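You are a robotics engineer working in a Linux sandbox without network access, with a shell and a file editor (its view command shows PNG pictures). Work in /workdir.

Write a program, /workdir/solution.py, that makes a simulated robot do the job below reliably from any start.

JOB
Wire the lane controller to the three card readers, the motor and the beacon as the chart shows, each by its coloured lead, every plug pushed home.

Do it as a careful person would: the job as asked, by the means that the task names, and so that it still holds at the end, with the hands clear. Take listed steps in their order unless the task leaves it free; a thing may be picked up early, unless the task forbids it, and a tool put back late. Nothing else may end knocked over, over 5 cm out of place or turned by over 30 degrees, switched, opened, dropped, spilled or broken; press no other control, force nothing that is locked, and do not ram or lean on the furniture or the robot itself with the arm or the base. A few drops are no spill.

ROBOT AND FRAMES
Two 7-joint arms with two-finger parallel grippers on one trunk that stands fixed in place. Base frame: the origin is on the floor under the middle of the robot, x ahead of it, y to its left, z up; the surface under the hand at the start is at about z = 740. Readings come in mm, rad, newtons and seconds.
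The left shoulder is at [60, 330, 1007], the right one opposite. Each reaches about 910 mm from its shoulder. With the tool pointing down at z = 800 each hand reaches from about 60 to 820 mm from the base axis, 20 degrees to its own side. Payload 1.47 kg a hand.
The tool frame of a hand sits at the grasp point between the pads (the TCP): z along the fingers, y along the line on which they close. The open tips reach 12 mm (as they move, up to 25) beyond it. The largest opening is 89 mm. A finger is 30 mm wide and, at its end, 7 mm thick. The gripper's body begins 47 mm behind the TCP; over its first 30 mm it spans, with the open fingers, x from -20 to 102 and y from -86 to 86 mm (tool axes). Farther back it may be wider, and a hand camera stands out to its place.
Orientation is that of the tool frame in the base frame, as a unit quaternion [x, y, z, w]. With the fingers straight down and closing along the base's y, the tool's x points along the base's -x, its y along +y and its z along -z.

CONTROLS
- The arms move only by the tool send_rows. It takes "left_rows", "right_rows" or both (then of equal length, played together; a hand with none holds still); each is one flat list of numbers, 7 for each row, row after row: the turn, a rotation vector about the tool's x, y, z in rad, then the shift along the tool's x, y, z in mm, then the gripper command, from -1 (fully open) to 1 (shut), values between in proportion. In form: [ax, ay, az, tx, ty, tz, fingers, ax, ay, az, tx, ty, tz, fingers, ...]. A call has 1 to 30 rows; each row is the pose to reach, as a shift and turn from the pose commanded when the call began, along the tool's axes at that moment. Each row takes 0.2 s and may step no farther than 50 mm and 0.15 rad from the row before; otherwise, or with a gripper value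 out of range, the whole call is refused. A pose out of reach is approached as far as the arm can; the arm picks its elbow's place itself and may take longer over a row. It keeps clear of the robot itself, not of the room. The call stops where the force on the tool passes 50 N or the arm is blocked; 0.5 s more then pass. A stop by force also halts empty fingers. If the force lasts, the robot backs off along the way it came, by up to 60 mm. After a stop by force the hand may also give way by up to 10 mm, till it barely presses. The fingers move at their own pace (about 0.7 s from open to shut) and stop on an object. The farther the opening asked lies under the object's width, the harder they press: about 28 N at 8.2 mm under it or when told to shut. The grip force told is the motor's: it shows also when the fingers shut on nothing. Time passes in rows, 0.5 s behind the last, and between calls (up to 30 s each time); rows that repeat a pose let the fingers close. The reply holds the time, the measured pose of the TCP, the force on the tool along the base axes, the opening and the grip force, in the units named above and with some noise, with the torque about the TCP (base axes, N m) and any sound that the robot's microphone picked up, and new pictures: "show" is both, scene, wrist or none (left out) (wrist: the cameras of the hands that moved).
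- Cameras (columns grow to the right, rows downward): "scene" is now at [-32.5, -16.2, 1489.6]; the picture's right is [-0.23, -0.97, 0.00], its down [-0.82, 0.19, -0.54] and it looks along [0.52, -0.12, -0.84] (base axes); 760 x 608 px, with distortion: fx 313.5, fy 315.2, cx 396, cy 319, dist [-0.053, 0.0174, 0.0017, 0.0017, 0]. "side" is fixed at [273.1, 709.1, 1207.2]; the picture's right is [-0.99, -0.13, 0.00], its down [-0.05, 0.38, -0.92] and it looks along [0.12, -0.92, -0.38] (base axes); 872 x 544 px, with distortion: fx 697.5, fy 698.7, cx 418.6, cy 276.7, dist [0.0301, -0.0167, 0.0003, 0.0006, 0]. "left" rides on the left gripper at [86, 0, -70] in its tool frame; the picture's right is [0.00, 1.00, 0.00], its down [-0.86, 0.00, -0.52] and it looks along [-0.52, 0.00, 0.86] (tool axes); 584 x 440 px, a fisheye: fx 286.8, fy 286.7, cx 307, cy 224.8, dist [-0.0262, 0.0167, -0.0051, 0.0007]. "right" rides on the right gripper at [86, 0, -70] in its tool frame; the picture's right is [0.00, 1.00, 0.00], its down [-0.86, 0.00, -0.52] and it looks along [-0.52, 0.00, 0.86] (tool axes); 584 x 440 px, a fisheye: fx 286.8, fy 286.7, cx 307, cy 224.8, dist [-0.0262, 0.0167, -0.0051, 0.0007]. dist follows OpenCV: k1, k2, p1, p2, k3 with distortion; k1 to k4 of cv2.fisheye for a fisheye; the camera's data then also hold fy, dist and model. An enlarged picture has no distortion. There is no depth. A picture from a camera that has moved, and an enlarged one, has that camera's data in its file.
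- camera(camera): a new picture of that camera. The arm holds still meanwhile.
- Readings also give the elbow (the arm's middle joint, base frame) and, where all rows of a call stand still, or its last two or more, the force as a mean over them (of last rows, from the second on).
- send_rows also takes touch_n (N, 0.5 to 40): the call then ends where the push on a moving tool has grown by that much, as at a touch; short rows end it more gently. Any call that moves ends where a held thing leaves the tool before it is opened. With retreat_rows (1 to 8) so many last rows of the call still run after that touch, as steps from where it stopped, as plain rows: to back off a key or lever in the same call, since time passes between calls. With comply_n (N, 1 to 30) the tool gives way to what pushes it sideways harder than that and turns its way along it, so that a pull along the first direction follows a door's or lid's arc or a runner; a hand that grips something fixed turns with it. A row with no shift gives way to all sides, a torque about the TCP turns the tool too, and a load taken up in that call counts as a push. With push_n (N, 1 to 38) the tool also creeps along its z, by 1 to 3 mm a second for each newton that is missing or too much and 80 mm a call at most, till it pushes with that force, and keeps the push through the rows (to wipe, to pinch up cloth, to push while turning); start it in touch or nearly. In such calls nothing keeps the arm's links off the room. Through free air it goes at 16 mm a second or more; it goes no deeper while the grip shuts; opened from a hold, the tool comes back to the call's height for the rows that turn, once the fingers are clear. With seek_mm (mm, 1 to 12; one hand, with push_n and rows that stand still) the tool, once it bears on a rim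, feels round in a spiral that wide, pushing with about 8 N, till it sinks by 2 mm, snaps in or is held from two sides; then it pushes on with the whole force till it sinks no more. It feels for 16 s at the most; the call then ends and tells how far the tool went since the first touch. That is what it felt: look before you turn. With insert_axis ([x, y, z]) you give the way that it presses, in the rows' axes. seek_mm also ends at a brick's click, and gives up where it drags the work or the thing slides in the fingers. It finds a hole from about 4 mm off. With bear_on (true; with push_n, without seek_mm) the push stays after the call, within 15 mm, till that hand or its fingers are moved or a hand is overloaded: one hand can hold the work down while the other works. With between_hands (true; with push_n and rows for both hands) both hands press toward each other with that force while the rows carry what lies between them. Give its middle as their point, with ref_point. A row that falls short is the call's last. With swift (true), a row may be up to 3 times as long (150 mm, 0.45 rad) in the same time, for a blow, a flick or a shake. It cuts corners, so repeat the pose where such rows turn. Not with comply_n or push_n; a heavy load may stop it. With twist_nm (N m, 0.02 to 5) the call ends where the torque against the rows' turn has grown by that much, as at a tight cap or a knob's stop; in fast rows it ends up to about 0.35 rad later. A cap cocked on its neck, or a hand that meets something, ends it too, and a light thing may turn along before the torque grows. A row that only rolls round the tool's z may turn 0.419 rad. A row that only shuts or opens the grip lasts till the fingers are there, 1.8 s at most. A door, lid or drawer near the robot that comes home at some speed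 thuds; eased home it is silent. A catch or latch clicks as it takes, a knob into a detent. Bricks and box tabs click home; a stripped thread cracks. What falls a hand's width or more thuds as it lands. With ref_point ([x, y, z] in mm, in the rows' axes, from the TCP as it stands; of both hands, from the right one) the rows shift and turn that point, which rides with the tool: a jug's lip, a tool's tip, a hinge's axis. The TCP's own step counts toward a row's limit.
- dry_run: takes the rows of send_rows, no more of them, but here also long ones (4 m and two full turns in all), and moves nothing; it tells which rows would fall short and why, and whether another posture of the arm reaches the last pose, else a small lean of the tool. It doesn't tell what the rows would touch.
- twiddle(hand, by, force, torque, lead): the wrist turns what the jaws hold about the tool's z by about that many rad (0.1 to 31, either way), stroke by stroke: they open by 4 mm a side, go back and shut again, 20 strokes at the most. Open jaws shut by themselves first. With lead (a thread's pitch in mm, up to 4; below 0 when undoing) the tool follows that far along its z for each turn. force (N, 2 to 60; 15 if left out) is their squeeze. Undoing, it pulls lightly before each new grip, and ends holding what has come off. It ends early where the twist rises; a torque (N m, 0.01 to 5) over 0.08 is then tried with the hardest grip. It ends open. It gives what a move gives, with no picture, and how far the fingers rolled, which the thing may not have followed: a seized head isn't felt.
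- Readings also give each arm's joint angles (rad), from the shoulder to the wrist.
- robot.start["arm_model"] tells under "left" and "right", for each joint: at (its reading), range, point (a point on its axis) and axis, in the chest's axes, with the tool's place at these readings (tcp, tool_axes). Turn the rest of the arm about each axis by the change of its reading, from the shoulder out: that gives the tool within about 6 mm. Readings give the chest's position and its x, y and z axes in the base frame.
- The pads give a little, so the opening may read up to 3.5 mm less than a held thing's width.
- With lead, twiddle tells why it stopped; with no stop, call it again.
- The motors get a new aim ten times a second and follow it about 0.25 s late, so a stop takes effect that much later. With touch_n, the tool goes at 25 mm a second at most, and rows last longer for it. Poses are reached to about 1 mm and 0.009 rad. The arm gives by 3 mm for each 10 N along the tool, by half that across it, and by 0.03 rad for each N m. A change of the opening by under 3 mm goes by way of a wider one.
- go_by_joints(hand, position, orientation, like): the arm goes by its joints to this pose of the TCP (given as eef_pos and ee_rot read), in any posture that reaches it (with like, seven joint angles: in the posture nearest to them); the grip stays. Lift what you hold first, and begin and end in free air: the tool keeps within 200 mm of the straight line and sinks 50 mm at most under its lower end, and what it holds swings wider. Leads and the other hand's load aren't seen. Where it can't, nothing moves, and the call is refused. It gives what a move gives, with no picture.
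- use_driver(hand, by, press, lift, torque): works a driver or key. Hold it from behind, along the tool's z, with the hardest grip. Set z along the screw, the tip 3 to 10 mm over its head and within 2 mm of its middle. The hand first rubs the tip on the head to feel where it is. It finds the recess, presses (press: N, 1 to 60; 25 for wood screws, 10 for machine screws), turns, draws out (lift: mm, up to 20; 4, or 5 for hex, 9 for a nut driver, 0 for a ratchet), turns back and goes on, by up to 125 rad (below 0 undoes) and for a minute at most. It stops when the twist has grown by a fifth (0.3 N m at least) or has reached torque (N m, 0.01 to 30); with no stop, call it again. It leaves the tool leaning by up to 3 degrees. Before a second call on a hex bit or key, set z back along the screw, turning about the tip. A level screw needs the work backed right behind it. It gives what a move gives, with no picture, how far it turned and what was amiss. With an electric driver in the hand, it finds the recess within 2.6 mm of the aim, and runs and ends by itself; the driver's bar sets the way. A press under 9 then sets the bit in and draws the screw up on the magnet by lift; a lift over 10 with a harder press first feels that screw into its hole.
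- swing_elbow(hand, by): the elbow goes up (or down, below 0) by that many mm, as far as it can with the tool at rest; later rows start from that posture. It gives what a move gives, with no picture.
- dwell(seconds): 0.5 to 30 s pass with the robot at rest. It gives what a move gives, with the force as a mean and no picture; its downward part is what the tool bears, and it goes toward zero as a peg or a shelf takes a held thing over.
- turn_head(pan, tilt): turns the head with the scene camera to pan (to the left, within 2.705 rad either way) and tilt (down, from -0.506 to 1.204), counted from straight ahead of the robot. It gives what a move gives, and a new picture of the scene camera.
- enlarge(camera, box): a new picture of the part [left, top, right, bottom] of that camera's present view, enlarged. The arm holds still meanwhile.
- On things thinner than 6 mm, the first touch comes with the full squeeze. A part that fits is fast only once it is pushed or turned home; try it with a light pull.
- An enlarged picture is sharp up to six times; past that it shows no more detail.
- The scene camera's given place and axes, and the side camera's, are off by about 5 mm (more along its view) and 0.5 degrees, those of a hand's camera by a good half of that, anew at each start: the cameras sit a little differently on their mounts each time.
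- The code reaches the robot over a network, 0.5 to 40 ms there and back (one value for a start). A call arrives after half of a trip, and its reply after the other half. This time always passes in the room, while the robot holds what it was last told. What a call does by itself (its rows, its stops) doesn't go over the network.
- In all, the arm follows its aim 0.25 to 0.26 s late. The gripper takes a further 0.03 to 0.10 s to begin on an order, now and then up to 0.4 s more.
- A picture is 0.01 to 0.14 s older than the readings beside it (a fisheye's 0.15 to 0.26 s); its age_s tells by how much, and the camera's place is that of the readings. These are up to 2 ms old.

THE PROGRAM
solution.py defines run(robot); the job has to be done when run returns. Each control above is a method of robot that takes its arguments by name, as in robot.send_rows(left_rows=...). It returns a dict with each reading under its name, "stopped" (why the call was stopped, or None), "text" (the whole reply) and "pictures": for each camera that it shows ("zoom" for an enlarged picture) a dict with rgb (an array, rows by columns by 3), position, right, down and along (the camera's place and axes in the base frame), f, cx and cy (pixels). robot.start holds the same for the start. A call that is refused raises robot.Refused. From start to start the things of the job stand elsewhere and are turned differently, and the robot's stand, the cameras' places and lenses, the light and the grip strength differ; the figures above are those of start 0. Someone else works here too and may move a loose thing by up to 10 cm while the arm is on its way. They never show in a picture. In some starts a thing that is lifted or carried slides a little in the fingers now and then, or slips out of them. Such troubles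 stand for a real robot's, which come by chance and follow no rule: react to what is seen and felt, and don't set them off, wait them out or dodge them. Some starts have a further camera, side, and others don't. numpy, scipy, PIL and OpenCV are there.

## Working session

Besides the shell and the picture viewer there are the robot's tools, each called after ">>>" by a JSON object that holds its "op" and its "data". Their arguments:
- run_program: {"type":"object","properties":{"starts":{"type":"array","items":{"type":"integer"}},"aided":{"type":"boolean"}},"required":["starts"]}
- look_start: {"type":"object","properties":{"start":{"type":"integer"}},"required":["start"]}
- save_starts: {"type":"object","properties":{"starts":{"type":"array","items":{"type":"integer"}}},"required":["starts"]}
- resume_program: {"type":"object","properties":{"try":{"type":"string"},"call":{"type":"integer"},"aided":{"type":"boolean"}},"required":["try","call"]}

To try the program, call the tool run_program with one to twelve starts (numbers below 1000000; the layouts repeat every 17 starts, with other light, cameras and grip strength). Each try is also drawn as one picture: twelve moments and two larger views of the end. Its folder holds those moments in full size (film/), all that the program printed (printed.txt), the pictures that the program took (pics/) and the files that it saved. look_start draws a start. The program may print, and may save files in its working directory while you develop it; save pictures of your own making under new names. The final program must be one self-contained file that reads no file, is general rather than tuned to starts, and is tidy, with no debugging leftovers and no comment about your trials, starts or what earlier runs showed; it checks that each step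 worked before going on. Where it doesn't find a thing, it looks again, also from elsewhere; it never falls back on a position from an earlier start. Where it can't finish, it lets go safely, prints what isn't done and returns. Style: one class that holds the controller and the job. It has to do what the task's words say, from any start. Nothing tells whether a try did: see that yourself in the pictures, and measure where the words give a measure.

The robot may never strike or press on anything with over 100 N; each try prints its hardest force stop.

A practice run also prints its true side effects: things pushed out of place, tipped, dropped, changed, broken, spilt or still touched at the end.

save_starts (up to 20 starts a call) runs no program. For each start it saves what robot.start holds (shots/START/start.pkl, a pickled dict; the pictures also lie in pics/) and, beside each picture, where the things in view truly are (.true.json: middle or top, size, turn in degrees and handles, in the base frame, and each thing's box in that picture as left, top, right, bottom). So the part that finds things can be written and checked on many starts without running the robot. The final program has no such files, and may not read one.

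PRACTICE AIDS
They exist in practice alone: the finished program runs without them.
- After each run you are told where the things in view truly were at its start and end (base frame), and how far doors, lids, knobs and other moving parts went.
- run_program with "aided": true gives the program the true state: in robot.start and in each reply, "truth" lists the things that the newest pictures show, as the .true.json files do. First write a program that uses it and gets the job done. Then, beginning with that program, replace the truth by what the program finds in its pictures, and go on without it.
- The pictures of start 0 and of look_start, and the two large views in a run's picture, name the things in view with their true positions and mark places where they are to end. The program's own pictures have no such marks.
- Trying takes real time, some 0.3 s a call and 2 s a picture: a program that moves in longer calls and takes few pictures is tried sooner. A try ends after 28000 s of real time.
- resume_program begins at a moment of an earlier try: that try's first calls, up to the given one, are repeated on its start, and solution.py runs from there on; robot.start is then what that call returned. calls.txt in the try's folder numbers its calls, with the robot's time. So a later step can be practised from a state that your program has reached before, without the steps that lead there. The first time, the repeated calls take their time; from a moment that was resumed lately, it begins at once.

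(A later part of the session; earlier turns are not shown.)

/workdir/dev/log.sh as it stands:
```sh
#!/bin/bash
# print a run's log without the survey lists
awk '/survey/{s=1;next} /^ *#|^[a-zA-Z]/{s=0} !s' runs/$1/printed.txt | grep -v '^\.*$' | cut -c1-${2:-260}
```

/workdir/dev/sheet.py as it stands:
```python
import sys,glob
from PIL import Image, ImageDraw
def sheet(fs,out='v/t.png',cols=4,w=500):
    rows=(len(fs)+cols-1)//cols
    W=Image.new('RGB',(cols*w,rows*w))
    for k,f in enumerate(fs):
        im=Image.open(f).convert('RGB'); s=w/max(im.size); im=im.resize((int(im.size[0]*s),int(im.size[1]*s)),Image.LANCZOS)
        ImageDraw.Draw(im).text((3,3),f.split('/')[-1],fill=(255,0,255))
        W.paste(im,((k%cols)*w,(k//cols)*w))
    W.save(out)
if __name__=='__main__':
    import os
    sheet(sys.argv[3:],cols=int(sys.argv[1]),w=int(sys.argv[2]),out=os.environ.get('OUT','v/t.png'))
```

>>> {"op": "run_program", "data": {"starts": [3,5,7,8], "aided": true}}

```text
start 3: the program ran to its end; ended at 518 s after 249 calls; force stops 0; side effects: none; picture: runs/012_start3/film.png
truly, at the start (base frame, mm): yellow lead middle [596.0, 38.0, 743.0]; yellow plug middle [600.0, -103.0, 747.0], turned -151.0 degrees; yellow plug middle [635.0, -84.0, 747.0], turned -151.0 degrees; green lead middle [452.0, 238.0, 743.0]; green plug middle [452.0, 98.0, 747.0], turned -172.0 degrees; green plug middle [491.0, 104.0, 747.0], turned -172.0 degrees; blue lead middle [552.0, 148.0, 743.0]; blue plug middle [527.0, -7.0, 747.0], turned 178.0 degrees; blue plug middle [567.0, -8.0, 747.0], turned 178.0 degrees; red lead middle [482.0, -255.0, 743.0]; red plug middle [490.0, -118.0, 747.0], turned -12.0 degrees; red plug middle [529.0, -126.0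, 747.0], turned -12.0 degrees; orange lead middle [616.0, -335.0, 743.0]; orange plug middle [559.0, -210.0, 747.0], turned 16.0 degrees; orange plug middle [598.0, -199.0, 747.0], turned 16.0 degrees
truly, at the end (base frame, mm): yellow lead middle [578.0, 134.0, 756.0]; yellow plug middle [702.0, 23.0, 780.0], turned -92.0 degrees; yellow plug middle [702.0, 200.0, 780.0], turned -90.0 degrees; green lead middle [570.0, 46.0, 760.0]; green plug middle [702.0, -24.0, 780.0], turned -90.0 degrees; green plug middle [702.0, 120.0, 780.0], turned -90.0 degrees; blue lead middle [589.0, 111.0, 756.0]; blue plug middle [702.0, -70.0, 780.0], turned -90.0 degrees; blue plug middle [702.0, 280.0, 780.0], turned -90.0 degrees; red lead middle [589.0, -258.0, 763.0]; red plug middle [700.0, -116.0, 781.0], turned -90.0 degrees; red plug middle [701.0, -400.0, 781.0], turned -90.0 degrees; orange lead middle [570.0, -230.0, 757.0]; orange plug middle [701.0, -162.0, 780.0], turned -88.0 degrees; orange plug middle [701.0, -280.0, 780.0], turned -90.0 degrees
    green [-1.1 -0.8 -2.1 -0.1  2.8  0. ] fit 0.90 hid 0.00 cr 
      green [-0.  -0.8 -0.  -0.1  0.4  0. ] fit 0.89 hid 0.00 cr  | w 16.0 F [1.0, -0.7, 0.5]
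      TRUE [ 1.9   0.25 -0.2 ] 90 [740.0, 754.0]
#220 t462 carried 
      green [ -5.6  -0.4 -10.5  -0.1   7.6   0. ] fit 0.84 hid 0.00 cr 
      green [ 0.3 -0.4  0.  -0.2 -3.9  0. ] fit 0.80 hid 0.00 cr  | w 16.0 F [-0.6, -0.3, -0.1]
      TRUE [ 1.74 -0.22 -0.34] 90 [770.0, 785.0]
#222 t465 ready [-16.3   0.6  -0.5   0.2  -0.2  -0.4] | w 16.0 F [-0.7, 0.2, 0.3]
   #223 send_rows stopped in row 19 (right hand): it sank and bears again, or is held from two sides; the commanded pose is now the measured one ['heard: snap'] {'right': ([-0.7, -0.5, 0.3], 16.0)}
#223 t469 pushed [ 0.3  0.6  1.  -0.1  2.9 -1. ] | w 16.0 F [-0.7, -0.5, 0.3]
      the right tool went since the first touch: [6.7, 0.2, 1.5]
       heard: snap
       stopped in row 19 (right hand): it sank and bears again, or is held from two sides; the commanded pose is now the measured one
#229 t480 survey 
      green [514.1  79.3 747.    8.3   0.    0. ] fit 0.92 hid 0.00 cr 17.0 
#229 t480 way green [514.1  79.3 747.    8.3   0.    0. ] fit 0.92 hid 0.00 cr 17.0 -> socket 2 left lean 0.26 cost 7 
#233 t486 inspected green [513.8  79.2 747.9   8.1   0.6   0. ] fit 0.83 hid 0.00 cr 10.0 | w 25.1 F [0.3, 0.1, 0.1]
#238 t492 gripped 
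      green [ 2.2 -0.1 -2.6 -0.2 -1.6  0. ] fit 0.86 hid 0.00 cr 
      green [ 3.6 -0.1 -0.  -0.2 -3.9  0. ] fit 0.86 hid 0.00 cr  | w 16.1 F [0.5, 0.3, -0.4]
      TRUE [ 5.32 -0.43 -0.1 ] 92 [740.0, 755.0]
#241 t505 carried 
      green [ 1.2 -0.4 -8.1  0.4 -6.8  0. ] fit 0.83 hid 0.00 cr 
      green [  5.4  -0.4  -0.    0.2 -11.3   0. ] fit 0.81 hid 0.00 cr  | w 16.1 F [0.5, -0.4, -0.3]
      TRUE [ 5.61 -0.4   0.32] 92 [773.0, 789.0]
#243 t508 ready [-15.   -0.4   0.2  -0.1  -0.3  -0.3] | w 16.1 F [-0.7, 1.8, 0.4]
   #244 send_rows stopped in row 18 (left hand): it sank and bears again, or is held from two sides; the commanded pose is now the measured one ['heard: snap'] {'left': ([-0.9, 1.2, 0.7], 16.1)}
#244 t512 pushed [-3.4  0.2  0.6 -0.2  2.3  0.6] | w 16.1 F [-0.9, 1.2, 0.7]
      the left tool went since the first touch: [6.8, 0.0, 1.4]
       heard: snap
       stopped in row 18 (left hand): it sank and bears again, or is held from two sides; the commanded pose is now the measured one
#249 t518 survey  
wired [1, 1, 1, 1, 1, 1, 1, 1, 1, 1]
.
.
.
.
.
.
.
.
.
.
.
.
.
.
.
.
.
.
.
.
.
.
.
.
.
.
.
.
.
.

start 5: the program crashed; ended at 28 s after 17 calls; force stops 0; side effects: none; picture: runs/012_start5/film.png
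truly, at the start (base frame, mm): yellow lead middle [499.0, 94.0, 743.0]; yellow plug middle [539.0, -40.0, 747.0], turned -154.0 degrees; yellow plug middle [575.0, -21.0, 747.0], turned -156.0 degrees; green lead middle [309.0, 163.0, 743.0]; green plug middle [311.0, 24.0, 747.0], turned -171.0 degrees; green plug middle [351.0, 30.0, 747.0], turned -171.0 degrees; blue lead middle [456.0, 191.0, 744.0]; blue plug middle [397.0, 47.0, 747.0], turned 165.0 degrees; blue plug middle [433.0, 36.0, 747.0], turned 171.0 degrees; red lead middle [327.0, -243.0, 743.0]; red plug middle [324.0, -106.0, 747.0], turned -7.0 degrees; red plug middle [364.0, -111.0, 747.0], turned -7.0 degrees; orange lead middle [502.0, -398.0, 743.0]; orange plug middle [502.0, -261.0, 747.0], turned -8.0 degrees; orange plug middle [542.0, -267.0, 747.0], turned -8.0 degrees
truly, at the end (base frame, mm): yellow lead middle [499.0, 94.0, 743.0]; yellow plug middle [539.0, -40.0, 747.0], turned -154.0 degrees; yellow plug middle [575.0, -21.0, 747.0], turned -156.0 degrees; green lead middle [309.0, 163.0, 743.0]; green plug middle [311.0, 24.0, 747.0], turned -171.0 degrees; green plug middle [351.0, 30.0, 747.0], turned -171.0 degrees; blue lead middle [456.0, 191.0, 744.0]; blue plug middle [397.0, 47.0, 747.0], turned 165.0 degrees; blue plug middle [433.0, 36.0, 747.0], turned 171.0 degrees; red lead middle [327.0, -243.0, 743.0]; red plug middle [324.0, -106.0, 747.0], turned -7.0 degrees; red plug middle [364.0, -111.0, 747.0], turned -7.0 degrees; orange lead middle [502.0, -398.0, 743.0]; orange plug middle [502.0, -261.0, 747.0], turned -8.0 degrees; orange plug middle [542.0, -267.0, 747.0], turned -8.0 degrees
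Traceback (most recent call last):
  File "solution.py", line 814, in run
    w.work()
    ~~~~~~^^
  File "solution.py", line 765, in work
    self.prepare()
    ~~~~~~~~~~~~^^
  File "solution.py", line 761, in prepare
    self.measure_sockets()
    ~~~~~~~~~~~~~~~~~~~~^^
  File "solution.py", line 451, in measure_sockets
    self.park(hand)
    ~~~~~~~~~^^^^^^
  File "solution.py", line 277, in park
    self.call("go_by_joints", hand=hand, position=pose[:3].tolist(), like=posture,
    ~~~~~~~~~^^^^^^^^^^^^^^^^^^^^^^^^^^^^^^^^^^^^^^^^^^^^^^^^^^^^^^^^^^^^^^^^^^^^^
  File "solution.py", line 807, in call
    r=_call(w,control,**a)
  File "solution.py", line 198, in call
    reply = getattr(self.robot, control)(**arguments)
Refused: it found no way there; nothing moved

start 7: the program ran to its end; ended at 490 s after 239 calls; force stops 0; side effects: none; picture: runs/012_start7/film.png
truly, at the start (base frame, mm): yellow lead middle [466.0, 182.0, 743.0]; yellow plug middle [500.0, 45.0, 747.0], turned -144.0 degrees; yellow plug middle [532.0, 68.0, 747.0], turned -144.0 degrees; green lead middle [316.0, 181.0, 743.0]; green plug middle [327.0, 43.0, 747.0], turned -167.0 degrees; green plug middle [366.0, 52.0, 747.0], turned -167.0 degrees; blue lead middle [399.0, 280.0, 743.0]; blue plug middle [396.0, 124.0, 747.0], turned -174.0 degrees; blue plug middle [436.0, 128.0, 747.0], turned -174.0 degrees; red lead middle [459.0, -141.0, 743.0]; red plug middle [387.0, -24.0, 747.0], turned 21.0 degrees; red plug middle [424.0, -8.0, 747.0], turned 23.0 degrees; orange lead middle [423.0, -201.0, 745.0]; orange plug middle [483.0, -81.0, 747.0], turned -35.0 degrees; orange plug middle [516.0, -96.0, 747.0], turned -37.0 degrees
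truly, at the end (base frame, mm): yellow lead middle [474.0, 219.0, 757.0]; yellow plug middle [602.0, 122.0, 780.0], turned -90.0 degrees; yellow plug middle [602.0, 300.0, 780.0], turned -90.0 degrees; green lead middle [470.0, 151.0, 761.0]; green plug middle [602.0, 76.0, 781.0], turned -90.0 degrees; green plug middle [602.0, 220.0, 780.0], turned -90.0 degrees; blue lead middle [480.0, 206.0, 760.0]; blue plug middle [602.0, 30.0, 780.0], turned -90.0 degrees; blue plug middle [602.0, 380.0, 780.0], turned -90.0 degrees; red lead middle [507.0, -157.0, 766.0]; red plug middle [601.0, -16.0, 781.0], turned -90.0 degrees; red plug middle [601.0, -300.0, 781.0], turned -90.0 degrees; orange lead middle [477.0, -153.0, 756.0]; orange plug middle [600.0, -63.0, 780.0], turned -87.0 degrees; orange plug middle [601.0, -180.0, 780.0], turned -90.0 degrees
d 
      green [-2.3  0.3 -3.9  0.3  5.8  0. ] fit 0.82 hid 0.00 cr 
      green [-0.3  0.4  0.   0.3  1.4  0. ] fit 0.81 hid 0.00 cr  | w 16.1 F [-0.9, 0.4, -0.4]
      TRUE [ 1.48  0.19 -0.3 ] 90 [740.0, 754.0]
#210 t432 carried 
      green [ -7.6   0.9 -16.2   0.2  13.8   0. ] fit 0.80 hid 0.00 cr 
      green [ 0.9  0.9 -0.  -0.  -2.4  0. ] fit 0.76 hid 0.00 cr  | w 16.1 F [0.7, -0.9, -0.1]
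      TRUE [2.43 0.04 0.04] 90 [772.0, 787.0]
#212 t435 ready [-14.9   0.7   0.1   0.2   0.3   0.3] | w 16.1 F [0.0, -1.1, 0.6]
   #213 send_rows stopped in row 18 (left hand): it sank and bears again, or is held from two sides; the commanded pose is now the measured one ['heard: snap'] {'left': ([-1.2, -0.5, 0.4], 16.1)}
#213 t439 pushed [-0.   0.3  0.8 -0.3  2.4 -0.2] | w 16.1 F [-1.2, -0.5, 0.4]
      the left tool went since the first touch: [6.6, 0.4, 1.0]
       heard: snap
       stopped in row 18 (left hand): it sank and bears again, or is held from two sides; the commanded pose is now the measured one
#218 t444 survey 
      green [328.1  44.  747.  270.9   0.    0. ] fit 0.86 hid 0.00 cr 0.0 
#218 t444 way green [328.1  44.  747.  270.9   0.    0. ] fit 0.86 hid 0.00 cr 0.0 -> socket 4 left lean 0.26 cost 61 
#222 t451 inspected green [327.9  44.2 747.7 270.1   1.2   0. ] fit 0.83 hid 0.00 cr 0.0 | w 25.0 F [-1.7, -0.4, -0.4]
#227 t457 gripped 
      green [-2.5  0.2 -3.4 -0.1  4.6  0. ] fit 0.74 hid 0.00 cr 
      green [-0.6  0.2  0.  -0.   0.5  0. ] fit 0.73 hid 0.00 cr  | w 16.0 F [-0.2, 0.3, -0.5]
      TRUE [ 1.87  0.2  -0.21] 90 [740.0, 754.0]
#230 t472 carried 
      green [ -6.7   0.3 -13.5  -0.2  11.1   0. ] fit 0.82 hid 0.00 cr 
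      green [ 0.4  0.3 -0.  -0.2 -2.7  0. ] fit 0.77 hid 0.00 cr  | w 16.0 F [0.1, -0.1, 0.0]
      TRUE [ 1.47 -0.52 -0.36] 90 [772.0, 786.0]
#232 t475 ready [-15.7   0.4   0.9   0.   -0.2   0.1] | w 16.0 F [0.1, 0.3, 0.2]
   #233 send_rows stopped in row 18 (left hand): it sank and bears again, or is held from two sides; the commanded pose is now the measured one ['heard: snap'] {'left': ([-0.9, 0.1, -0.4], 16.0)}
#233 t479 pushed [-0.2  0.3  1.2 -0.2  2.6  0.1] | w 16.0 F [-0.9, 0.1, -0.4]
      the left tool went since the first touch: [7.2, 0.2, 1.4]
       heard: snap
       stopped in row 18 (left hand): it sank and bears again, or is held from two sides; the commanded pose is now the measured one
#239 t490 survey  
wired [1, 1, 1, 1, 1, 1, 1, 1, 1, 1]
.
.
.
.
.
.
.
.
.
.
.
.
.
.
.
.
.
.
.
.
.
.
.
.
.
.
.
.
.
.

start 8: the program ran to its end; ended at 497 s after 241 calls; force stops 1, the hardest at 88 N; side effects: none; picture: runs/012_start8/film.png
truly, at the start (base frame, mm): yellow lead middle [468.0, 156.0, 743.0]; yellow plug middle [447.0, 19.0, 747.0], turned 179.0 degrees; yellow plug middle [487.0, 18.0, 747.0], turned -179.0 degrees; green lead middle [308.0, 228.0, 743.0]; green plug middle [279.0, 92.0, 747.0], turned 176.0 degrees; green plug middle [319.0, 89.0, 747.0], turned 176.0 degrees; blue lead middle [503.0, 68.0, 743.0]; blue plug middle [441.0, -76.0, 747.0], turned 164.0 degrees; blue plug middle [480.0, -86.0, 747.0], turned 164.0 degrees; red lead middle [421.0, -305.0, 743.0]; red plug middle [396.0, -171.0, 747.0], turned 2.0 degrees; red plug middle [436.0, -169.0, 747.0], turned 2.0 degrees; orange lead middle [330.0, -149.0, 743.0]; orange plug middle [356.0, -14.0, 747.0], turned -19.0 degrees; orange plug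 middle [394.0, -27.0, 747.0], turned -19.0 degrees
truly, at the end (base frame, mm): yellow lead middle [445.0, 125.0, 756.0]; yellow plug middle [552.0, 72.0, 781.0], turned -90.0 degrees; yellow plug middle [515.0, 7.0, 749.0], turned -152.0 degrees; green lead middle [420.0, 100.0, 759.0]; green plug middle [552.0, 26.0, 780.0], turned -90.0 degrees; green plug middle [552.0, 170.0, 780.0], turned -90.0 degrees; blue lead middle [507.0, 170.0, 768.0]; blue plug middle [551.0, -19.0, 781.0], turned -93.0 degrees; blue plug middle [552.0, 330.0, 780.0], turned -90.0 degrees; red lead middle [439.0, -208.0, 761.0]; red plug middle [551.0, -66.0, 781.0], turned -90.0 degrees; red plug middle [551.0, -350.0, 781.0], turned -90.0 degrees; orange lead middle [419.0, -174.0, 760.0]; orange plug middle [551.0, -112.0, 781.0], turned -90.0 degrees; orange plug middle [551.0, -230.0, 780.0], turned -90.0 degrees
2   0.  -14.   -0.3  12.    0. ] fit 0.85 hid 0.00 cr 
      green [-0.4 -0.1 -0.  -0.4 -1.7  0. ] fit 0.80 hid 0.00 cr  | w 16.0 F [0.9, 0.1, -0.6]
      TRUE [ 1.43 -0.33 -0.29] 90 [773.0, 787.0]
#214 t439 ready [-14.5   0.2   0.2   0.2   0.1  -0. ] | w 16.0 F [-0.6, 0.2, -0.8]
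   #215 send_rows stopped in row 30 (left hand): it sank and bears again, or is held from two sides; the commanded pose is now the measured one ['heard: snap'] {'left': ([-0.9, -1.0, -1.0], 16.0)}
#215 t446 pushed [ 0.5  0.3  0.1 -0.   1.6  1.2] | w 16.0 F [-0.9, -1.0, -1.0]
      the left tool went since the first touch: [6.3, -0.9, 0.6]
       heard: snap
       stops so far: 1, the hardest at 88 N
       stopped in row 30 (left hand): it sank and bears again, or is held from two sides; the commanded pose is now the measured one
#220 t451 survey 
      yellow [516.5   7.7 747.  291.    0.    0. ] fit 0.90 hid 0.06 cr 152.0
      green [279.8  93.6 747.  266.3   0.    0. ] fit 0.87 hid 0.00 cr 0.0 
#220 t451 way green [279.8  93.6 747.  266.3   0.    0. ] fit 0.87 hid 0.00 cr 0.0 -> socket 4 left lean 0.26 cost 61 
#224 t459 inspected green [279.5  93.7 747.5 265.3   1.3   0. ] fit 0.74 hid 0.00 cr 0.0 | w 24.8 F [0.6, 0.7, -0.2]
#229 t465 gripped 
      green [-0.7  0.5 -1.6 -0.1  1.9  0. ] fit 0.88 hid 0.00 cr 
      green [ 0.2  0.5  0.  -0.2  0.7  0. ] fit 0.88 hid 0.00 cr  | w 15.8 F [0.6, 0.3, 0.3]
      TRUE [ 2.4  -0.22  0.22] 90 [740.0, 754.0]
#232 t480 carried 
      green [ -6.2  -0.2 -10.7  -0.4  11.    0. ] fit 0.87 hid 0.00 cr 
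      green [ 0.1 -0.2  0.  -0.5 -1.9  0. ] fit 0.83 hid 0.00 cr  | w 15.8 F [-0.2, 0.4, -0.5]
      TRUE [ 2.23  0.29 -0.14] 90 [773.0, 787.0]
#234 t483 ready [-14.7  -0.2   0.8   0.3  -0.2   0.3] | w 15.8 F [-0.4, 0.6, -1.3]
   #235 send_rows stopped in row 19 (left hand): it sank and bears again, or is held from two sides; the commanded pose is now the measured one ['heard: snap'] {'left': ([-1.6, 0.4, -1.7], 15.8)}
#235 t488 pushed [-0.5  0.5  0.9  0.1  1.7  1.1] | w 15.8 F [-1.6, 0.4, -1.7]
      the left tool went since the first touch: [6.8, 0.1, 0.8]
       heard: snap
       stops so far: 1, the hardest at 88 N
       stopped in row 19 (left hand): it sank and bears again, or is held from two sides; the commanded pose is now the measured one
#241 t496 survey 
      yellow [516.5   7.7 747.  291.7   0.    0. ] fit 0.92 hid 0.08 cr 194.0 
wired [1, 0, 1, 1, 1, 1, 1, 1, 1, 1]
.
.
.
.
.
.
.
.
.
.
.
.
.
.
.
.
.
.
.
.
.
.
.
.
.
.
.
.
.
.
```

```bash
cd /workdir && grep -n "stopped in\|send_rows\|go_by" runs/012_start8/printed.txt | grep -v "sank and" | cut -c1-400; dev/log.sh 012_start8 | grep -n -B12 -A12 "88" | head -90
```

```text
89:   #98 send_rows stopped in row 8 (right hand): the force on the tool changed by as much as was asked; the commanded pose now lies on the row's line, as far along as the tool got [] {'right': ([0.0, -0.2, -0.4], 24.9)}
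90:the right hand was stopped: stopped in row 8 (right hand): the force on the tool changed by as much as was asked; the commanded pose now lies on the row's line, as far along as the tool got
187:   #193 send_rows stopped in row 1 (left hand): the force on the tool passed its limit at 88 N (the readings are from after the stop); the commanded pose is now the measured one ['heard: thud'] {'left': ([-1.7, 0.4, -0.8], 27.7)}
192:   #195 send_rows stopped in row 6 (left hand): the force on the tool changed by as much as was asked; the commanded pose now lies on the row's line, as far along as the tool got [] {'left': ([2.5, -1.4, -2.3], 3.0)}
193:the left hand was stopped: stopped in row 6 (left hand): the force on the tool changed by as much as was asked; the commanded pose now lies on the row's line, as far along as the tool got
1-#30 t48 way blue [480.6 -85.5 747.  254.5   0.    0. ] fit 0.92 hid 0.00 cr 0.0 -> socket 0 left lean 0.26 cost 146 
2-#34 t64 inspected blue [481.  -84.8 748.  254.2   3.3   0. ] fit 0.93 hid 0.00 cr 0.0 | w 24.8 F [0.3, 0.1, -0.3]
3-#39 t70 gripped 
4-      blue [ 0.1  0.6 -0.9  0.1  2.3  0. ] fit 0.92 hid 0.00 cr 
5-      blue [ 0.6  0.6 -0.   0.1  1.4  0. ] fit 0.92 hid 0.00 cr  | w 16.2 F [-0.1, 0.3, 2.2]
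6-      TRUE [ 2.14  0.1  -1.24] 90 [740.0, 754.0]
7-#43 t93 carried 
8-      blue [-4.  -0.4 -7.9  0.9 11.8  0. ] fit 0.84 hid 0.00 cr 
9-      blue [-0.2 -0.6  0.   0.8  5.1  0. ] fit 0.83 hid 0.00 cr  | w 16.2 F [-0.5, -1.2, -0.1]
10:      TRUE [ 1.99 -0.32 -0.95] 90 [774.0, 788.0]
11-#45 t96 ready [-15.6   0.8  -0.6  -0.3   0.1  -0.3] | w 16.2 F [-0.2, 1.0, 0.5]
12-   #46 send_rows stopped in row 19 (left hand): it sank and bears again, or is held from two sides; the commanded pose is now the measured one ['heard: snap'] {'left': ([-1.0, -0.6, -0.3], 16.2)}
13-#46 t101 pushed [ 0.3  1.3  0.9 -0.4  2.4 -0.1] | w 16.2 F [-1.0, -0.6, -0.3]
14-      the left tool went since the first touch: [6.7, 0.1, 1.1]
15-       heard: snap
16-       stopped in row 19 (left hand): it sank and bears again, or is held from two sides; the commanded pose is now the measured one
17-#51 t106 way blue [442.4 -73.9 747.  254.3   0.    0. ] fit 0.92 hid 0.00 cr 0.0 -> socket 5 right lean 0.26 cost -101 
18-#55 t116 inspected blue [441.4 -73.6 747.9 254.    3.3   0. ] fit 0.92 hid 0.00 cr 0.0 | w 24.6 F [0.4, 0.2, 0.0]
19-#60 t122 gripped 
20-      blue [ 0.3 -0.5  1.7 -0.4  2.6  0. ] fit 0.90 hid 0.00 cr 
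21-      blue [-0.5 -0.4  0.  -0.3  4.1  0. ] fit 0.89 hid 0.00 cr  | w 16.1 F [0.4, 0.4, -0.6]
22-      TRUE [ 1.49 -0.15  0.01] 90 [740.0, 754.0]
23-#63 t133 carried 
24-      blue [-3.4 -0.5 -4.9  0.2  6.   0. ] fit 0.89 hid 0.00 cr 
25:      blue [-0.5 -0.6 -0.   0.1  0.8  0. ] fit 0.88 hid 0.00 cr  | w 16.1 F [-0.3, -0.3, 0.1]
26-      TRUE [ 0.9  -0.64 -0.5 ] 90 [772.0, 787.0]
27-#65 t136 ready [-15.3  -0.1   0.6   0.2   0.    0.2] | w 16.1 F [0.0, 0.3, 0.5]
28-   #66 send_rows stopped in row 20 (right hand): it sank and bears again, or is held from two sides; the commanded pose is now the measured one ['heard: snap'] {'right': ([-0.9, -0.1, 0.3], 16.1)}
29-#66 t140 pushed [ 0.3  0.6  1.5  0.1  3.1 -0.9] | w 16.1 F [-0.9, -0.1, 0.3]
30-      the right tool went since the first touch: [6.5, 0.3, 1.3]
31-       heard: snap
32-       stopped in row 20 (right hand): it sank and bears again, or is held from two sides; the commanded pose is now the measured one
33-#72 t150 way red [ 436.4 -169.9  747.    91.4    0.     0. ] fit 0.90 hid 0.00 cr 0.0 -> socket 9 right lean 0.26 cost 189 
34-#76 t161 inspected red [ 436.3 -169.   748.3   92.2    5.3    0. ] fit 0.91 hid 0.00 cr 0.0 | w 24.7 F [0.1, -0.6, -0.5]
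35-#81 t167 gripped 
36-      red [ 3.2 -0.1 10.3 -2.1 19.3  0. ] fit 0.84 hid 0.00 cr 
37-      red [-0.9  0.  -0.  -1.5 31.2  0. ] fit 0.81 hid 0.00 cr  | w 14.0 F [-0.1, 0.6, 1.0]
38-      TRUE [-0.02 -0.13 -0.1 ] 90 [740.0, 754.0]
39-#84 t181 carried 
40-      red [-1.3 -0.4 -3.1  0.1  7.9  0. ] fit 0.89 hid 0.00 cr 
41:      red [ 0.2 -0.3 -0.   0.2  4.9  0. ] fit 0.88 hid 0.00 cr  | w 14.0 F [0.4, -0.1, -0.3]
42-      TRUE [-0.49  0.37  0.42] 90 [773.0, 787.0]
43-#86 t184 ready [-12.2   0.1   0.2  -0.2   0.1   0.4] | w 14.0 F [0.6, 0.0, -0.1]
44-   #87 send_rows stopped in row 16 (right hand): it sank and bears again, or is held from two sides; the commanded pose is now the measured one ['heard: snap'] {'right': ([-0.6, 0.2, 0.0], 14.0)}
45:#87 t188 pushed [0.4 0.5 0.7 0.  2.8 0.5] | w 14.0 F [-0.6, 0.2, 0.0]
46-      the right tool went since the first touch: [6.7, 0.0, 1.2]
47-       heard: snap
48-       stopped in row 16 (right hand): it sank and bears again, or is held from two sides; the commanded pose is now the measured one
49-#92 t193 way red [ 397.8 -216.3  747.    70.2    0.     0. ] fit 0.90 hid 0.00 cr 0.0 -> socket 6 right lean 0.26 cost -58 
50-#96 t203 inspected red [ 397.9 -215.5  748.5   70.5    4.5    0. ] fit 0.92 hid 0.00 cr 0.0 | w 24.9 F [0.4, 0.2, -0.5]
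51-   #98 send_rows stopped in row 8 (right hand): the force on the tool changed by as much as was asked; the commanded pose now lies on the row's line, as far along as the tool got [] {'right': ([0.0, -0.2, -0.4], 24.9)}
52-the right hand was stopped: stopped in row 8 (right hand): the force on the tool changed by as much as was asked; the commanded pose now lies on the row's line, as far along as the tool got
53-#103 t212 way red [ 397.8 -216.3  747.    70.1    0.     0. ] fit 0.90 hid 0.00 cr 0.0 -> socket 6 right lean 0.26 cost -58 
54-#107 t223 inspected red [ 397.8 -215.4  747.9   70.6    5.2    0. ] fit 0.91 hid 0.00 cr 0.0 | w 24.9 F [0.2, 0.3, 0.1]
55-#112 t229 gripped 
56-      red [1.4 0.2 3.4 0.1 5.  0. ] fit 0.90 hid 0.00 cr 
57-      red [-0.2  0.2 -0.   0.3  8.6  0. ] fit 0.89 hid 0.00 cr  | w 13.9 F [-0.3, -0.4, 0.3]
--
60-      red [-0.5 -0.3 -1.4  0.3  6.5  0. ] fit 0.89 hid 0.00 cr 
61-      red [ 0.1 -0.3 -0.   0.3  4.7  0. ] fit 0.89 hid 0.00 cr  | w 13.9 F [-0.5, -0.4, 0.0]
62-      TRUE [0.04 0.44 0.35] 90 [772.0, 786.0]
63-#117 t246 ready [-12.4  -0.5  -0.5  -0.    0.3   0. ] | w 13.9 F [-0.3, 0.0, -0.1]
64-   #118 send_rows stopped in row 13 (right hand): it sank and bears again, or is held from two sides; the commanded pose is now the measured one ['heard: snap'] {'right': ([-0.2, -0.6, -1.0], 13.9)}
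65-#118 t249 pushed [-0.1  0.6  0.5  0.   1.9 -0.4] | w 13.9 F [-0.2, -0.6, -1.0]
66-      the right tool went since the first touch: [7.2, 0.2, 0.8]
67-       heard: snap
68-       stopped in row 13 (right hand): it sank and bears again, or is held from two sides; the commanded pose is now the measured one
69-#124 t257 way yellow [447.4  20.2 747.  269.5   0.    0. ] fit 0.89 hid 0.00 cr 0.0 -> socket 3 left lean 0.26 cost 192 
70-#128 t267 inspected yellow [447.6  20.9 748.4 269.3   3.6   0. ] fit 0.92 hid 0.00 cr 0.0 | w 25.0 F [0.3, 0.6, -0.5]
71-#133 t273 gripped 
72:      yellow [ 1.2  0.5  5.  -0.4  3.2  0. ] fit 0.88 hid 0.00 cr 
73-      yellow [-1.2  0.5 -0.  -0.3  6.3  0. ] fit 0.87 hid 0.00 cr  | w 16.2 F [0.3, 0.4, -0.2]
74-      TRUE [2.04 0.13 0.1 ] 90 [740.0, 754.0]
75-#136 t283 carried 
76-      yellow [-1.6 -0.4 -2.4 -0.1  3.4  0. ] fit 0.92 hid 0.00 cr 
77-      yellow [-0.3 -0.4 -0.  -0.1  1.   0. ] fit 0.91 hid 0.00 cr  | w 16.2 F [-0.1, -0.8, 0.6]
78-      TRUE [ 2.12  0.17 -0.11] 90 [772.0, 786.0]
79-#138 t286 ready [-14.9   0.1   0.2   0.2  -0.2  -0.1] | w 16.2 F [0.3, 0.4, 0.3]
80-   #139 send_rows stopped in row 19 (left hand): it sank and bears again, or is held from two sides; the commanded pose is now the measured one ['heard: snap'] {'left': ([-0.8, 0.4, -0.5], 16.2)}
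81-#139 t290 pushed [-0.   0.3  0.9 -0.   2.6  0. ] | w 16.2 F [-0.8, 0.4, -0.5]
82-      the left tool went since the first touch: [6.9, 0.2, 1.3]
83-       heard: snap
84-       stopped in row 19 (left hand): it sank and bears again, or is held from two sides; the commanded pose is now the measured one
--
96-   #160 send_rows stopped in row 17 (right hand): it sank and bears again, or is held from two sides; the commanded pose is now the measured one ['heard: snap'] {'right': ([-1.1, 0.0, -0.6], 13.9)}
97-#160 t337 pushed [0.2 0.8 0.8 0.1 2.2 0.7] | w 13.9 F [-1.1, 0.0, -0.6]
98-      the right tool went since the first touch: [7.0, -0.3, 0.8]
99-       heard: snap
100-       stopped in row 17 (right hand): it sank and bears again, or is held from two sides; the commanded pose is now the measured one
101-#165 t343 way orange [356.5 -14.6 747.   70.8   0.    0. ] fit 0.86 hid 0.00 cr 0.0 -> socket 7 right lean 0.26 cost -19 
```

View /workdir/runs/012_start8/film.png

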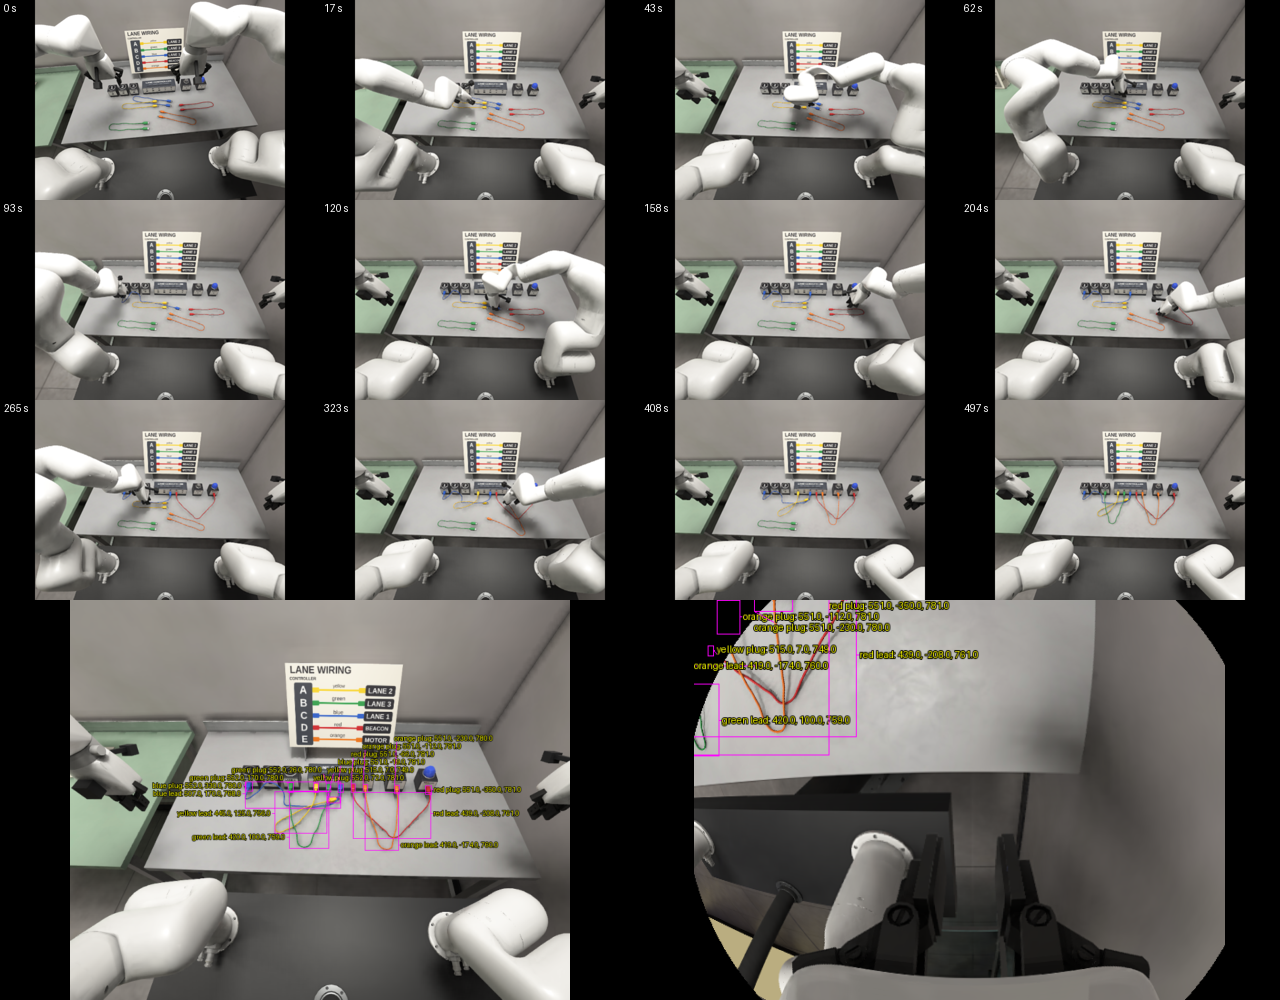

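```bash
cd /workdir && sed -n 172,200p runs/012_start8/printed.txt | cut -c1-300; sed -n 180,200p runs/012_start8/calls.txt | cut -c1-200; ls runs/012_start8/pics | tail -30 | tr '\n' ' '; dev/log.sh 012_start8 | sed -n 84,96p
```

```text
      orange [ 1.2 -0.3  2.3  0.4  4.8  0. ] fit 0.88 hid 0.02 cr 
      orange [ 0.2 -0.3  0.   0.5  7.1  0. ] fit 0.88 hid 0.02 cr  | w 14.3 F [0.1, -1.1, -0.5]
      TRUE [0.15 0.51 0.19] 90 [773.0, 787.0]
#179 t375 ready [-12.2  -0.6  -0.2  -0.    0.1   0.2] | w 14.3 F [0.6, 0.2, 0.1]
   #180 send_rows stopped in row 17 (right hand): it sank and bears again, or is held from two sides; the commanded pose is now the measured one ['heard: snap'] {'right': ([0.5, 0.4, 0.4], 14.3)}
#180 t379 pushed [-0.1  0.7  0.8  0.   2.  -0.4] | w 14.3 F [0.5, 0.4, 0.4]
      the right tool went since the first touch: [6.8, 0.4, 0.9]
       heard: snap
       stopped in row 17 (right hand): it sank and bears again, or is held from two sides; the commanded pose is now the measured one
#185 t384 survey 
      yellow [486.9  19.5 747.  270.2   0.    0. ] fit 0.91 hid 0.10 cr 117.0
      green [319.3  90.8 747.  266.8   0.    0. ] fit 0.89 hid 0.00 cr 0.0
      green [279.6  93.7 747.  267.    0.    0. ] fit 0.87 hid 0.00 cr 0.0 
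#185 t384 way yellow [486.9  19.5 747.  270.2   0.    0. ] fit 0.91 hid 0.10 cr 117.0 -> socket 1 left lean 0.26 cost 287 
#189 t392 inspected yellow [487.3  20.3 748.1 267.4   4.3   0. ] fit 0.90 hid 0.23 cr 139.0 | w 24.6 F [-0.3, -0.3, -0.1]
   #193 send_rows stopped in row 1 (left hand): the force on the tool passed its limit at 88 N (the readings are from after the stop); the commanded pose is now the measured one ['heard: thud'] {'left': ([-1.7, 0.4, -0.8], 27.7)}
#194 t398 gripped 
      yellow [ 15.9  16.   25.  -38.9  -4.    0. ] fit 0.54 hid 0.01 cr 
      yellow [  7.4  15.9   0.2 -36.7 -11.4   0. ] fit 0.60 hid 0.01 cr  | w 27.7 F [-1.7, 0.4, -0.8]
      TRUE [11.2  27.45  0.16] 90 [740.0, 759.0]
   #195 send_rows stopped in row 6 (left hand): the force on the tool changed by as much as was asked; the commanded pose now lies on the row's line, as far along as the tool got [] {'left': ([2.5, -1.4, -2.3], 3.0)}
the left hand was stopped: stopped in row 6 (left hand): the force on the tool changed by as much as was asked; the commanded pose now lies on the row's line, as far along as the tool got
#200 t408 survey 
      yellow [516.5   7.7 747.  291.1   0.    0. ] fit 0.90 hid 0.06 cr 150.0
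      green [319.5  90.9 747.  266.8   0.    0. ] fit 0.89 hid 0.00 cr 0.0
      green [279.7  93.7 747.  266.9   0.    0. ] fit 0.87 hid 0.00 cr 0.0 
#200 t408 way green [319.5  90.9 747.  266.8   0.    0. ] fit 0.89 hid 0.00 cr 0.0 -> socket 2 left lean 0.26 cost 315 
#204 t415 inspected green [319.5  90.9 747.5 266.1   1.1   0. ] fit 0.71 hid 0.00 cr 0.0 | w 25.3 F [0.0, -0.1, -0.9]
#209 t422 gripped 
180 378.8 s send_rows
181 380.3 s send_rows
182 381.4 s send_rows
183 384.3 s send_rows
184 384.4 s enlarge
185 385.4 s enlarge
186 389.8 s send_rows
187 389.9 s enlarge
188 392.1 s send_rows
189 392.1 s enlarge
190 393.5 s send_rows
191 395.6 s send_rows
192 396.7 s send_rows
193 398.0 s send_rows
194 398.0 s enlarge
195 401.7 s send_rows
196 403.2 s send_rows
197 404.4 s send_rows
198 407.9 s send_rows
199 407.9 s enlarge
200 408.8 s enlarge
229_zoom.json 229_zoom.png 235_zoom.json 235_zoom.png 236_zoom.json 236_zoom.png 238_zoom.json 238_zoom.png 240_zoom.json 240_zoom.png 245_zoom.json 245_zoom.png 249_zoom.json 249_zoom.png 256_zoom.json 256_zoom.png 257_zoom.json 257_zoom.png 259_zoom.json 259_zoom.png 262_zoom.json 262_zoom.png 267_zoom.json 267_zoom.png 270_zoom.json 270_zoom.png 279_zoom.json 279_zoom.png 280_zoom.json 280_zoom.png        stopped in row 19 (left hand): it sank and bears again, or is held from two sides; the commanded pose is now the measured one
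#145 t300 way orange [394.3 -27.3 747.   70.1   0.    0. ] fit 0.91 hid 0.00 cr 0.0 -> socket 8 right lean 0.26 cost 237 
#149 t309 inspected orange [394.4 -27.2 748.1  70.7   5.3   0. ] fit 0.91 hid 0.00 cr 0.0 | w 24.9 F [0.3, -0.2, 0.4]
#154 t315 gripped 
      orange [ 2.2 -0.3  4.  -0.   5.1  0. ] fit 0.91 hid 0.00 cr 
      orange [ 0.4 -0.2  0.   0.2  9.8  0. ] fit 0.89 hid 0.00 cr  | w 13.9 F [1.1, -0.2, -0.5]
      TRUE [0.17 0.36 0.03] 90 [740.0, 754.0]
#157 t330 carried 
      orange [ 1.  -0.3  1.5  0.1  5.   0. ] fit 0.89 hid 0.01 cr 
      orange [ 0.3 -0.3  0.   0.1  6.6  0. ] fit 0.89 hid 0.01 cr  | w 13.9 F [-0.6, -0.9, 0.5]
      TRUE [ 0.33 -0.34 -0.16] 90 [772.0, 786.0]
#159 t333 ready [-12.1  -0.3   0.1  -0.2   0.4  -0.1] | w 13.9 F [-0.1, 0.4, -0.1]
   #160 send_rows stopped in row 17 (right hand): it sank and bears again, or is held from two sides; the commanded pose is now the measured one ['heard: snap'] {'right': ([-1.1, 0.0, -0.6], 13.9)}
```

```bash
cd /workdir && for s in 3 7 8; do echo == $s; grep -A0 "TRUE\|way " runs/012_start$s/printed.txt | grep -v '^--' | cut -c1-150 | awk '/way/{printf "\n%s %s %s %s", $1,$4,$(NF-5),$(NF-4)} /TRUE/{sub(/.*TRUE/,""); printf " |%s",$0}'; echo; done
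```

```text
== 3

#32 yellow 1 left | [ 1.57 -0.07 -0.1 ] 90 [740.0, 754.0] | [1.55 0.02 0.08] 90 [775.0, 789.0]
#53 yellow 3 left | [ 1.32 -0.48 -0.09] 90 [740.0, 754.0] | [0.76 0.23 0.11] 89 [773.0, 787.0]
#73 orange 8 right | [-0.11 -0.17  0.1 ] 90 [740.0, 754.0] | [ 0.71  0.01 -0.09] 90 [773.0, 787.0]
#93 orange 7 right | [ 0.28 -0.5  -0.01] 90 [740.0, 754.0] | [ 0.18 -0.16 -0.16] 90 [772.0, 786.0]
#114 blue 0 left | [ 1.11 -0.16  0.  ] 90 [740.0, 754.0] | [ 1.12 -0.19  0.21] 90 [773.0, 787.0]
#135 blue 5 right
#146 blue 5 right | [ 1.85 -0.25  0.  ] 90 [740.0, 754.0] | [ 1.3  -0.1   0.43] 90 [772.0, 786.0]
#167 red 9 right | [-0.07  0.48  0.1 ] 90 [740.0, 754.0] | [-0.02 -0.45  0.39] 90 [773.0, 787.0]
#187 red 6 right | [-0.18  0.05  0.  ] 90 [740.0, 754.0] | [ 0.32 -0.38  0.76] 90 [774.0, 789.0]
#208 green 4 right | [ 1.9   0.25 -0.2 ] 90 [740.0, 754.0] | [ 1.74 -0.22 -0.34] 90 [770.0, 785.0]
#229 green 2 left | [ 5.32 -0.43 -0.1 ] 92 [740.0, 755.0] | [ 5.61 -0.4   0.32] 92 [773.0, 789.0]
== 7

#34 yellow 1 left | [ 1.23 -0.17 -0.1 ] 89 [740.0, 754.0] | [ 1.56 -0.34  0.53] 89 [773.0, 788.0]
#54 yellow 3 left | [ 2.04 -0.74 -0.2 ] 90 [740.0, 754.0] | [ 2.  -0.4 -0.5] 90 [771.0, 786.0]
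#75 orange 8 right | [ 1.23  0.26 -2.81] 90 [740.0, 754.0] | [ 0.54 -0.24 -2.8 ] 97 [767.0, 787.0]
#95 orange 7 right | [0.8  0.53 0.02] 90 [740.0, 754.0] | [1.08 0.21 0.28] 90 [774.0, 788.0]
#116 blue 0 left | [ 2.39 -0.38  0.1 ] 90 [740.0, 754.0] | [ 2.09 -0.11 -0.1 ] 90 [773.0, 787.0]
#136 blue 5 left | [ 1.84 -0.67  0.1 ] 90 [740.0, 754.0] | [ 2.14 -0.39 -0.2 ] 90 [773.0, 787.0]
#157 red 9 right | [ 0.63  0.46 -0.08] 90 [740.0, 754.0] | [ 0.42  0.24 -0.59] 90 [772.0, 787.0]
#177 red 6 right | [ 1.1  -0.33  0.11] 90 [740.0, 754.0] | [ 1.29 -0.33  0.22] 90 [775.0, 789.0]
#198 green 2 left | [ 1.48  0.19 -0.3 ] 90 [740.0, 754.0] | [2.43 0.04 0.04] 90 [772.0, 787.0]
#218 green 4 left | [ 1.87  0.2  -0.21] 90 [740.0, 754.0] | [ 1.47 -0.52 -0.36] 90 [772.0, 786.0]
== 8

#30 blue 0 left | [ 2.14  0.1  -1.24] 90 [740.0, 754.0] | [ 1.99 -0.32 -0.95] 90 [774.0, 788.0]
#51 blue 5 right | [ 1.49 -0.15  0.01] 90 [740.0, 754.0] | [ 0.9  -0.64 -0.5 ] 90 [772.0, 787.0]
#72 red 9 right | [-0.02 -0.13 -0.1 ] 90 [740.0, 754.0] | [-0.49  0.37  0.42] 90 [773.0, 787.0]
#92 red 6 right
#103 red 6 right | [-0.79  0.27  0.  ] 90 [740.0, 754.0] | [0.04 0.44 0.35] 90 [772.0, 786.0]
#124 yellow 3 left | [2.04 0.13 0.1 ] 90 [740.0, 754.0] | [ 2.12  0.17 -0.11] 90 [772.0, 786.0]
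#145 orange 8 right | [0.17 0.36 0.03] 90 [740.0, 754.0] | [ 0.33 -0.34 -0.16] 90 [772.0, 786.0]
#165 orange 7 right | [ 0.28 -0.16  0.  ] 90 [740.0, 754.0] | [0.15 0.51 0.19] 90 [773.0, 787.0]
#185 yellow 1 left | [11.2  27.45  0.16] 90 [740.0, 759.0]
#200 green 2 left | [ 1.94 -0.01  0.1 ] 90 [740.0, 754.0] | [ 1.43 -0.33 -0.29] 90 [773.0, 787.0]
#220 green 4 left | [ 2.4  -0.22  0.22] 90 [740.0, 754.0] | [ 2.23  0.29 -0.14] 90 [773.0, 787.0]
```

```bash
cd /workdir && ls runs/012_start8/pics/*_zoom.png | tail -22 | head -8 | tr '\n' ' '; rm -f v/t.png; python3 dev/sheet.py 3 600 $(ls runs/012_start8/pics/*_zoom.png | tail -22 | head -9)
```

```text
runs/012_start8/pics/202_zoom.png runs/012_start8/pics/207_zoom.png runs/012_start8/pics/211_zoom.png runs/012_start8/pics/218_zoom.png runs/012_start8/pics/219_zoom.png runs/012_start8/pics/222_zoom.png runs/012_start8/pics/224_zoom.png runs/012_start8/pics/229_zoom.png 
```

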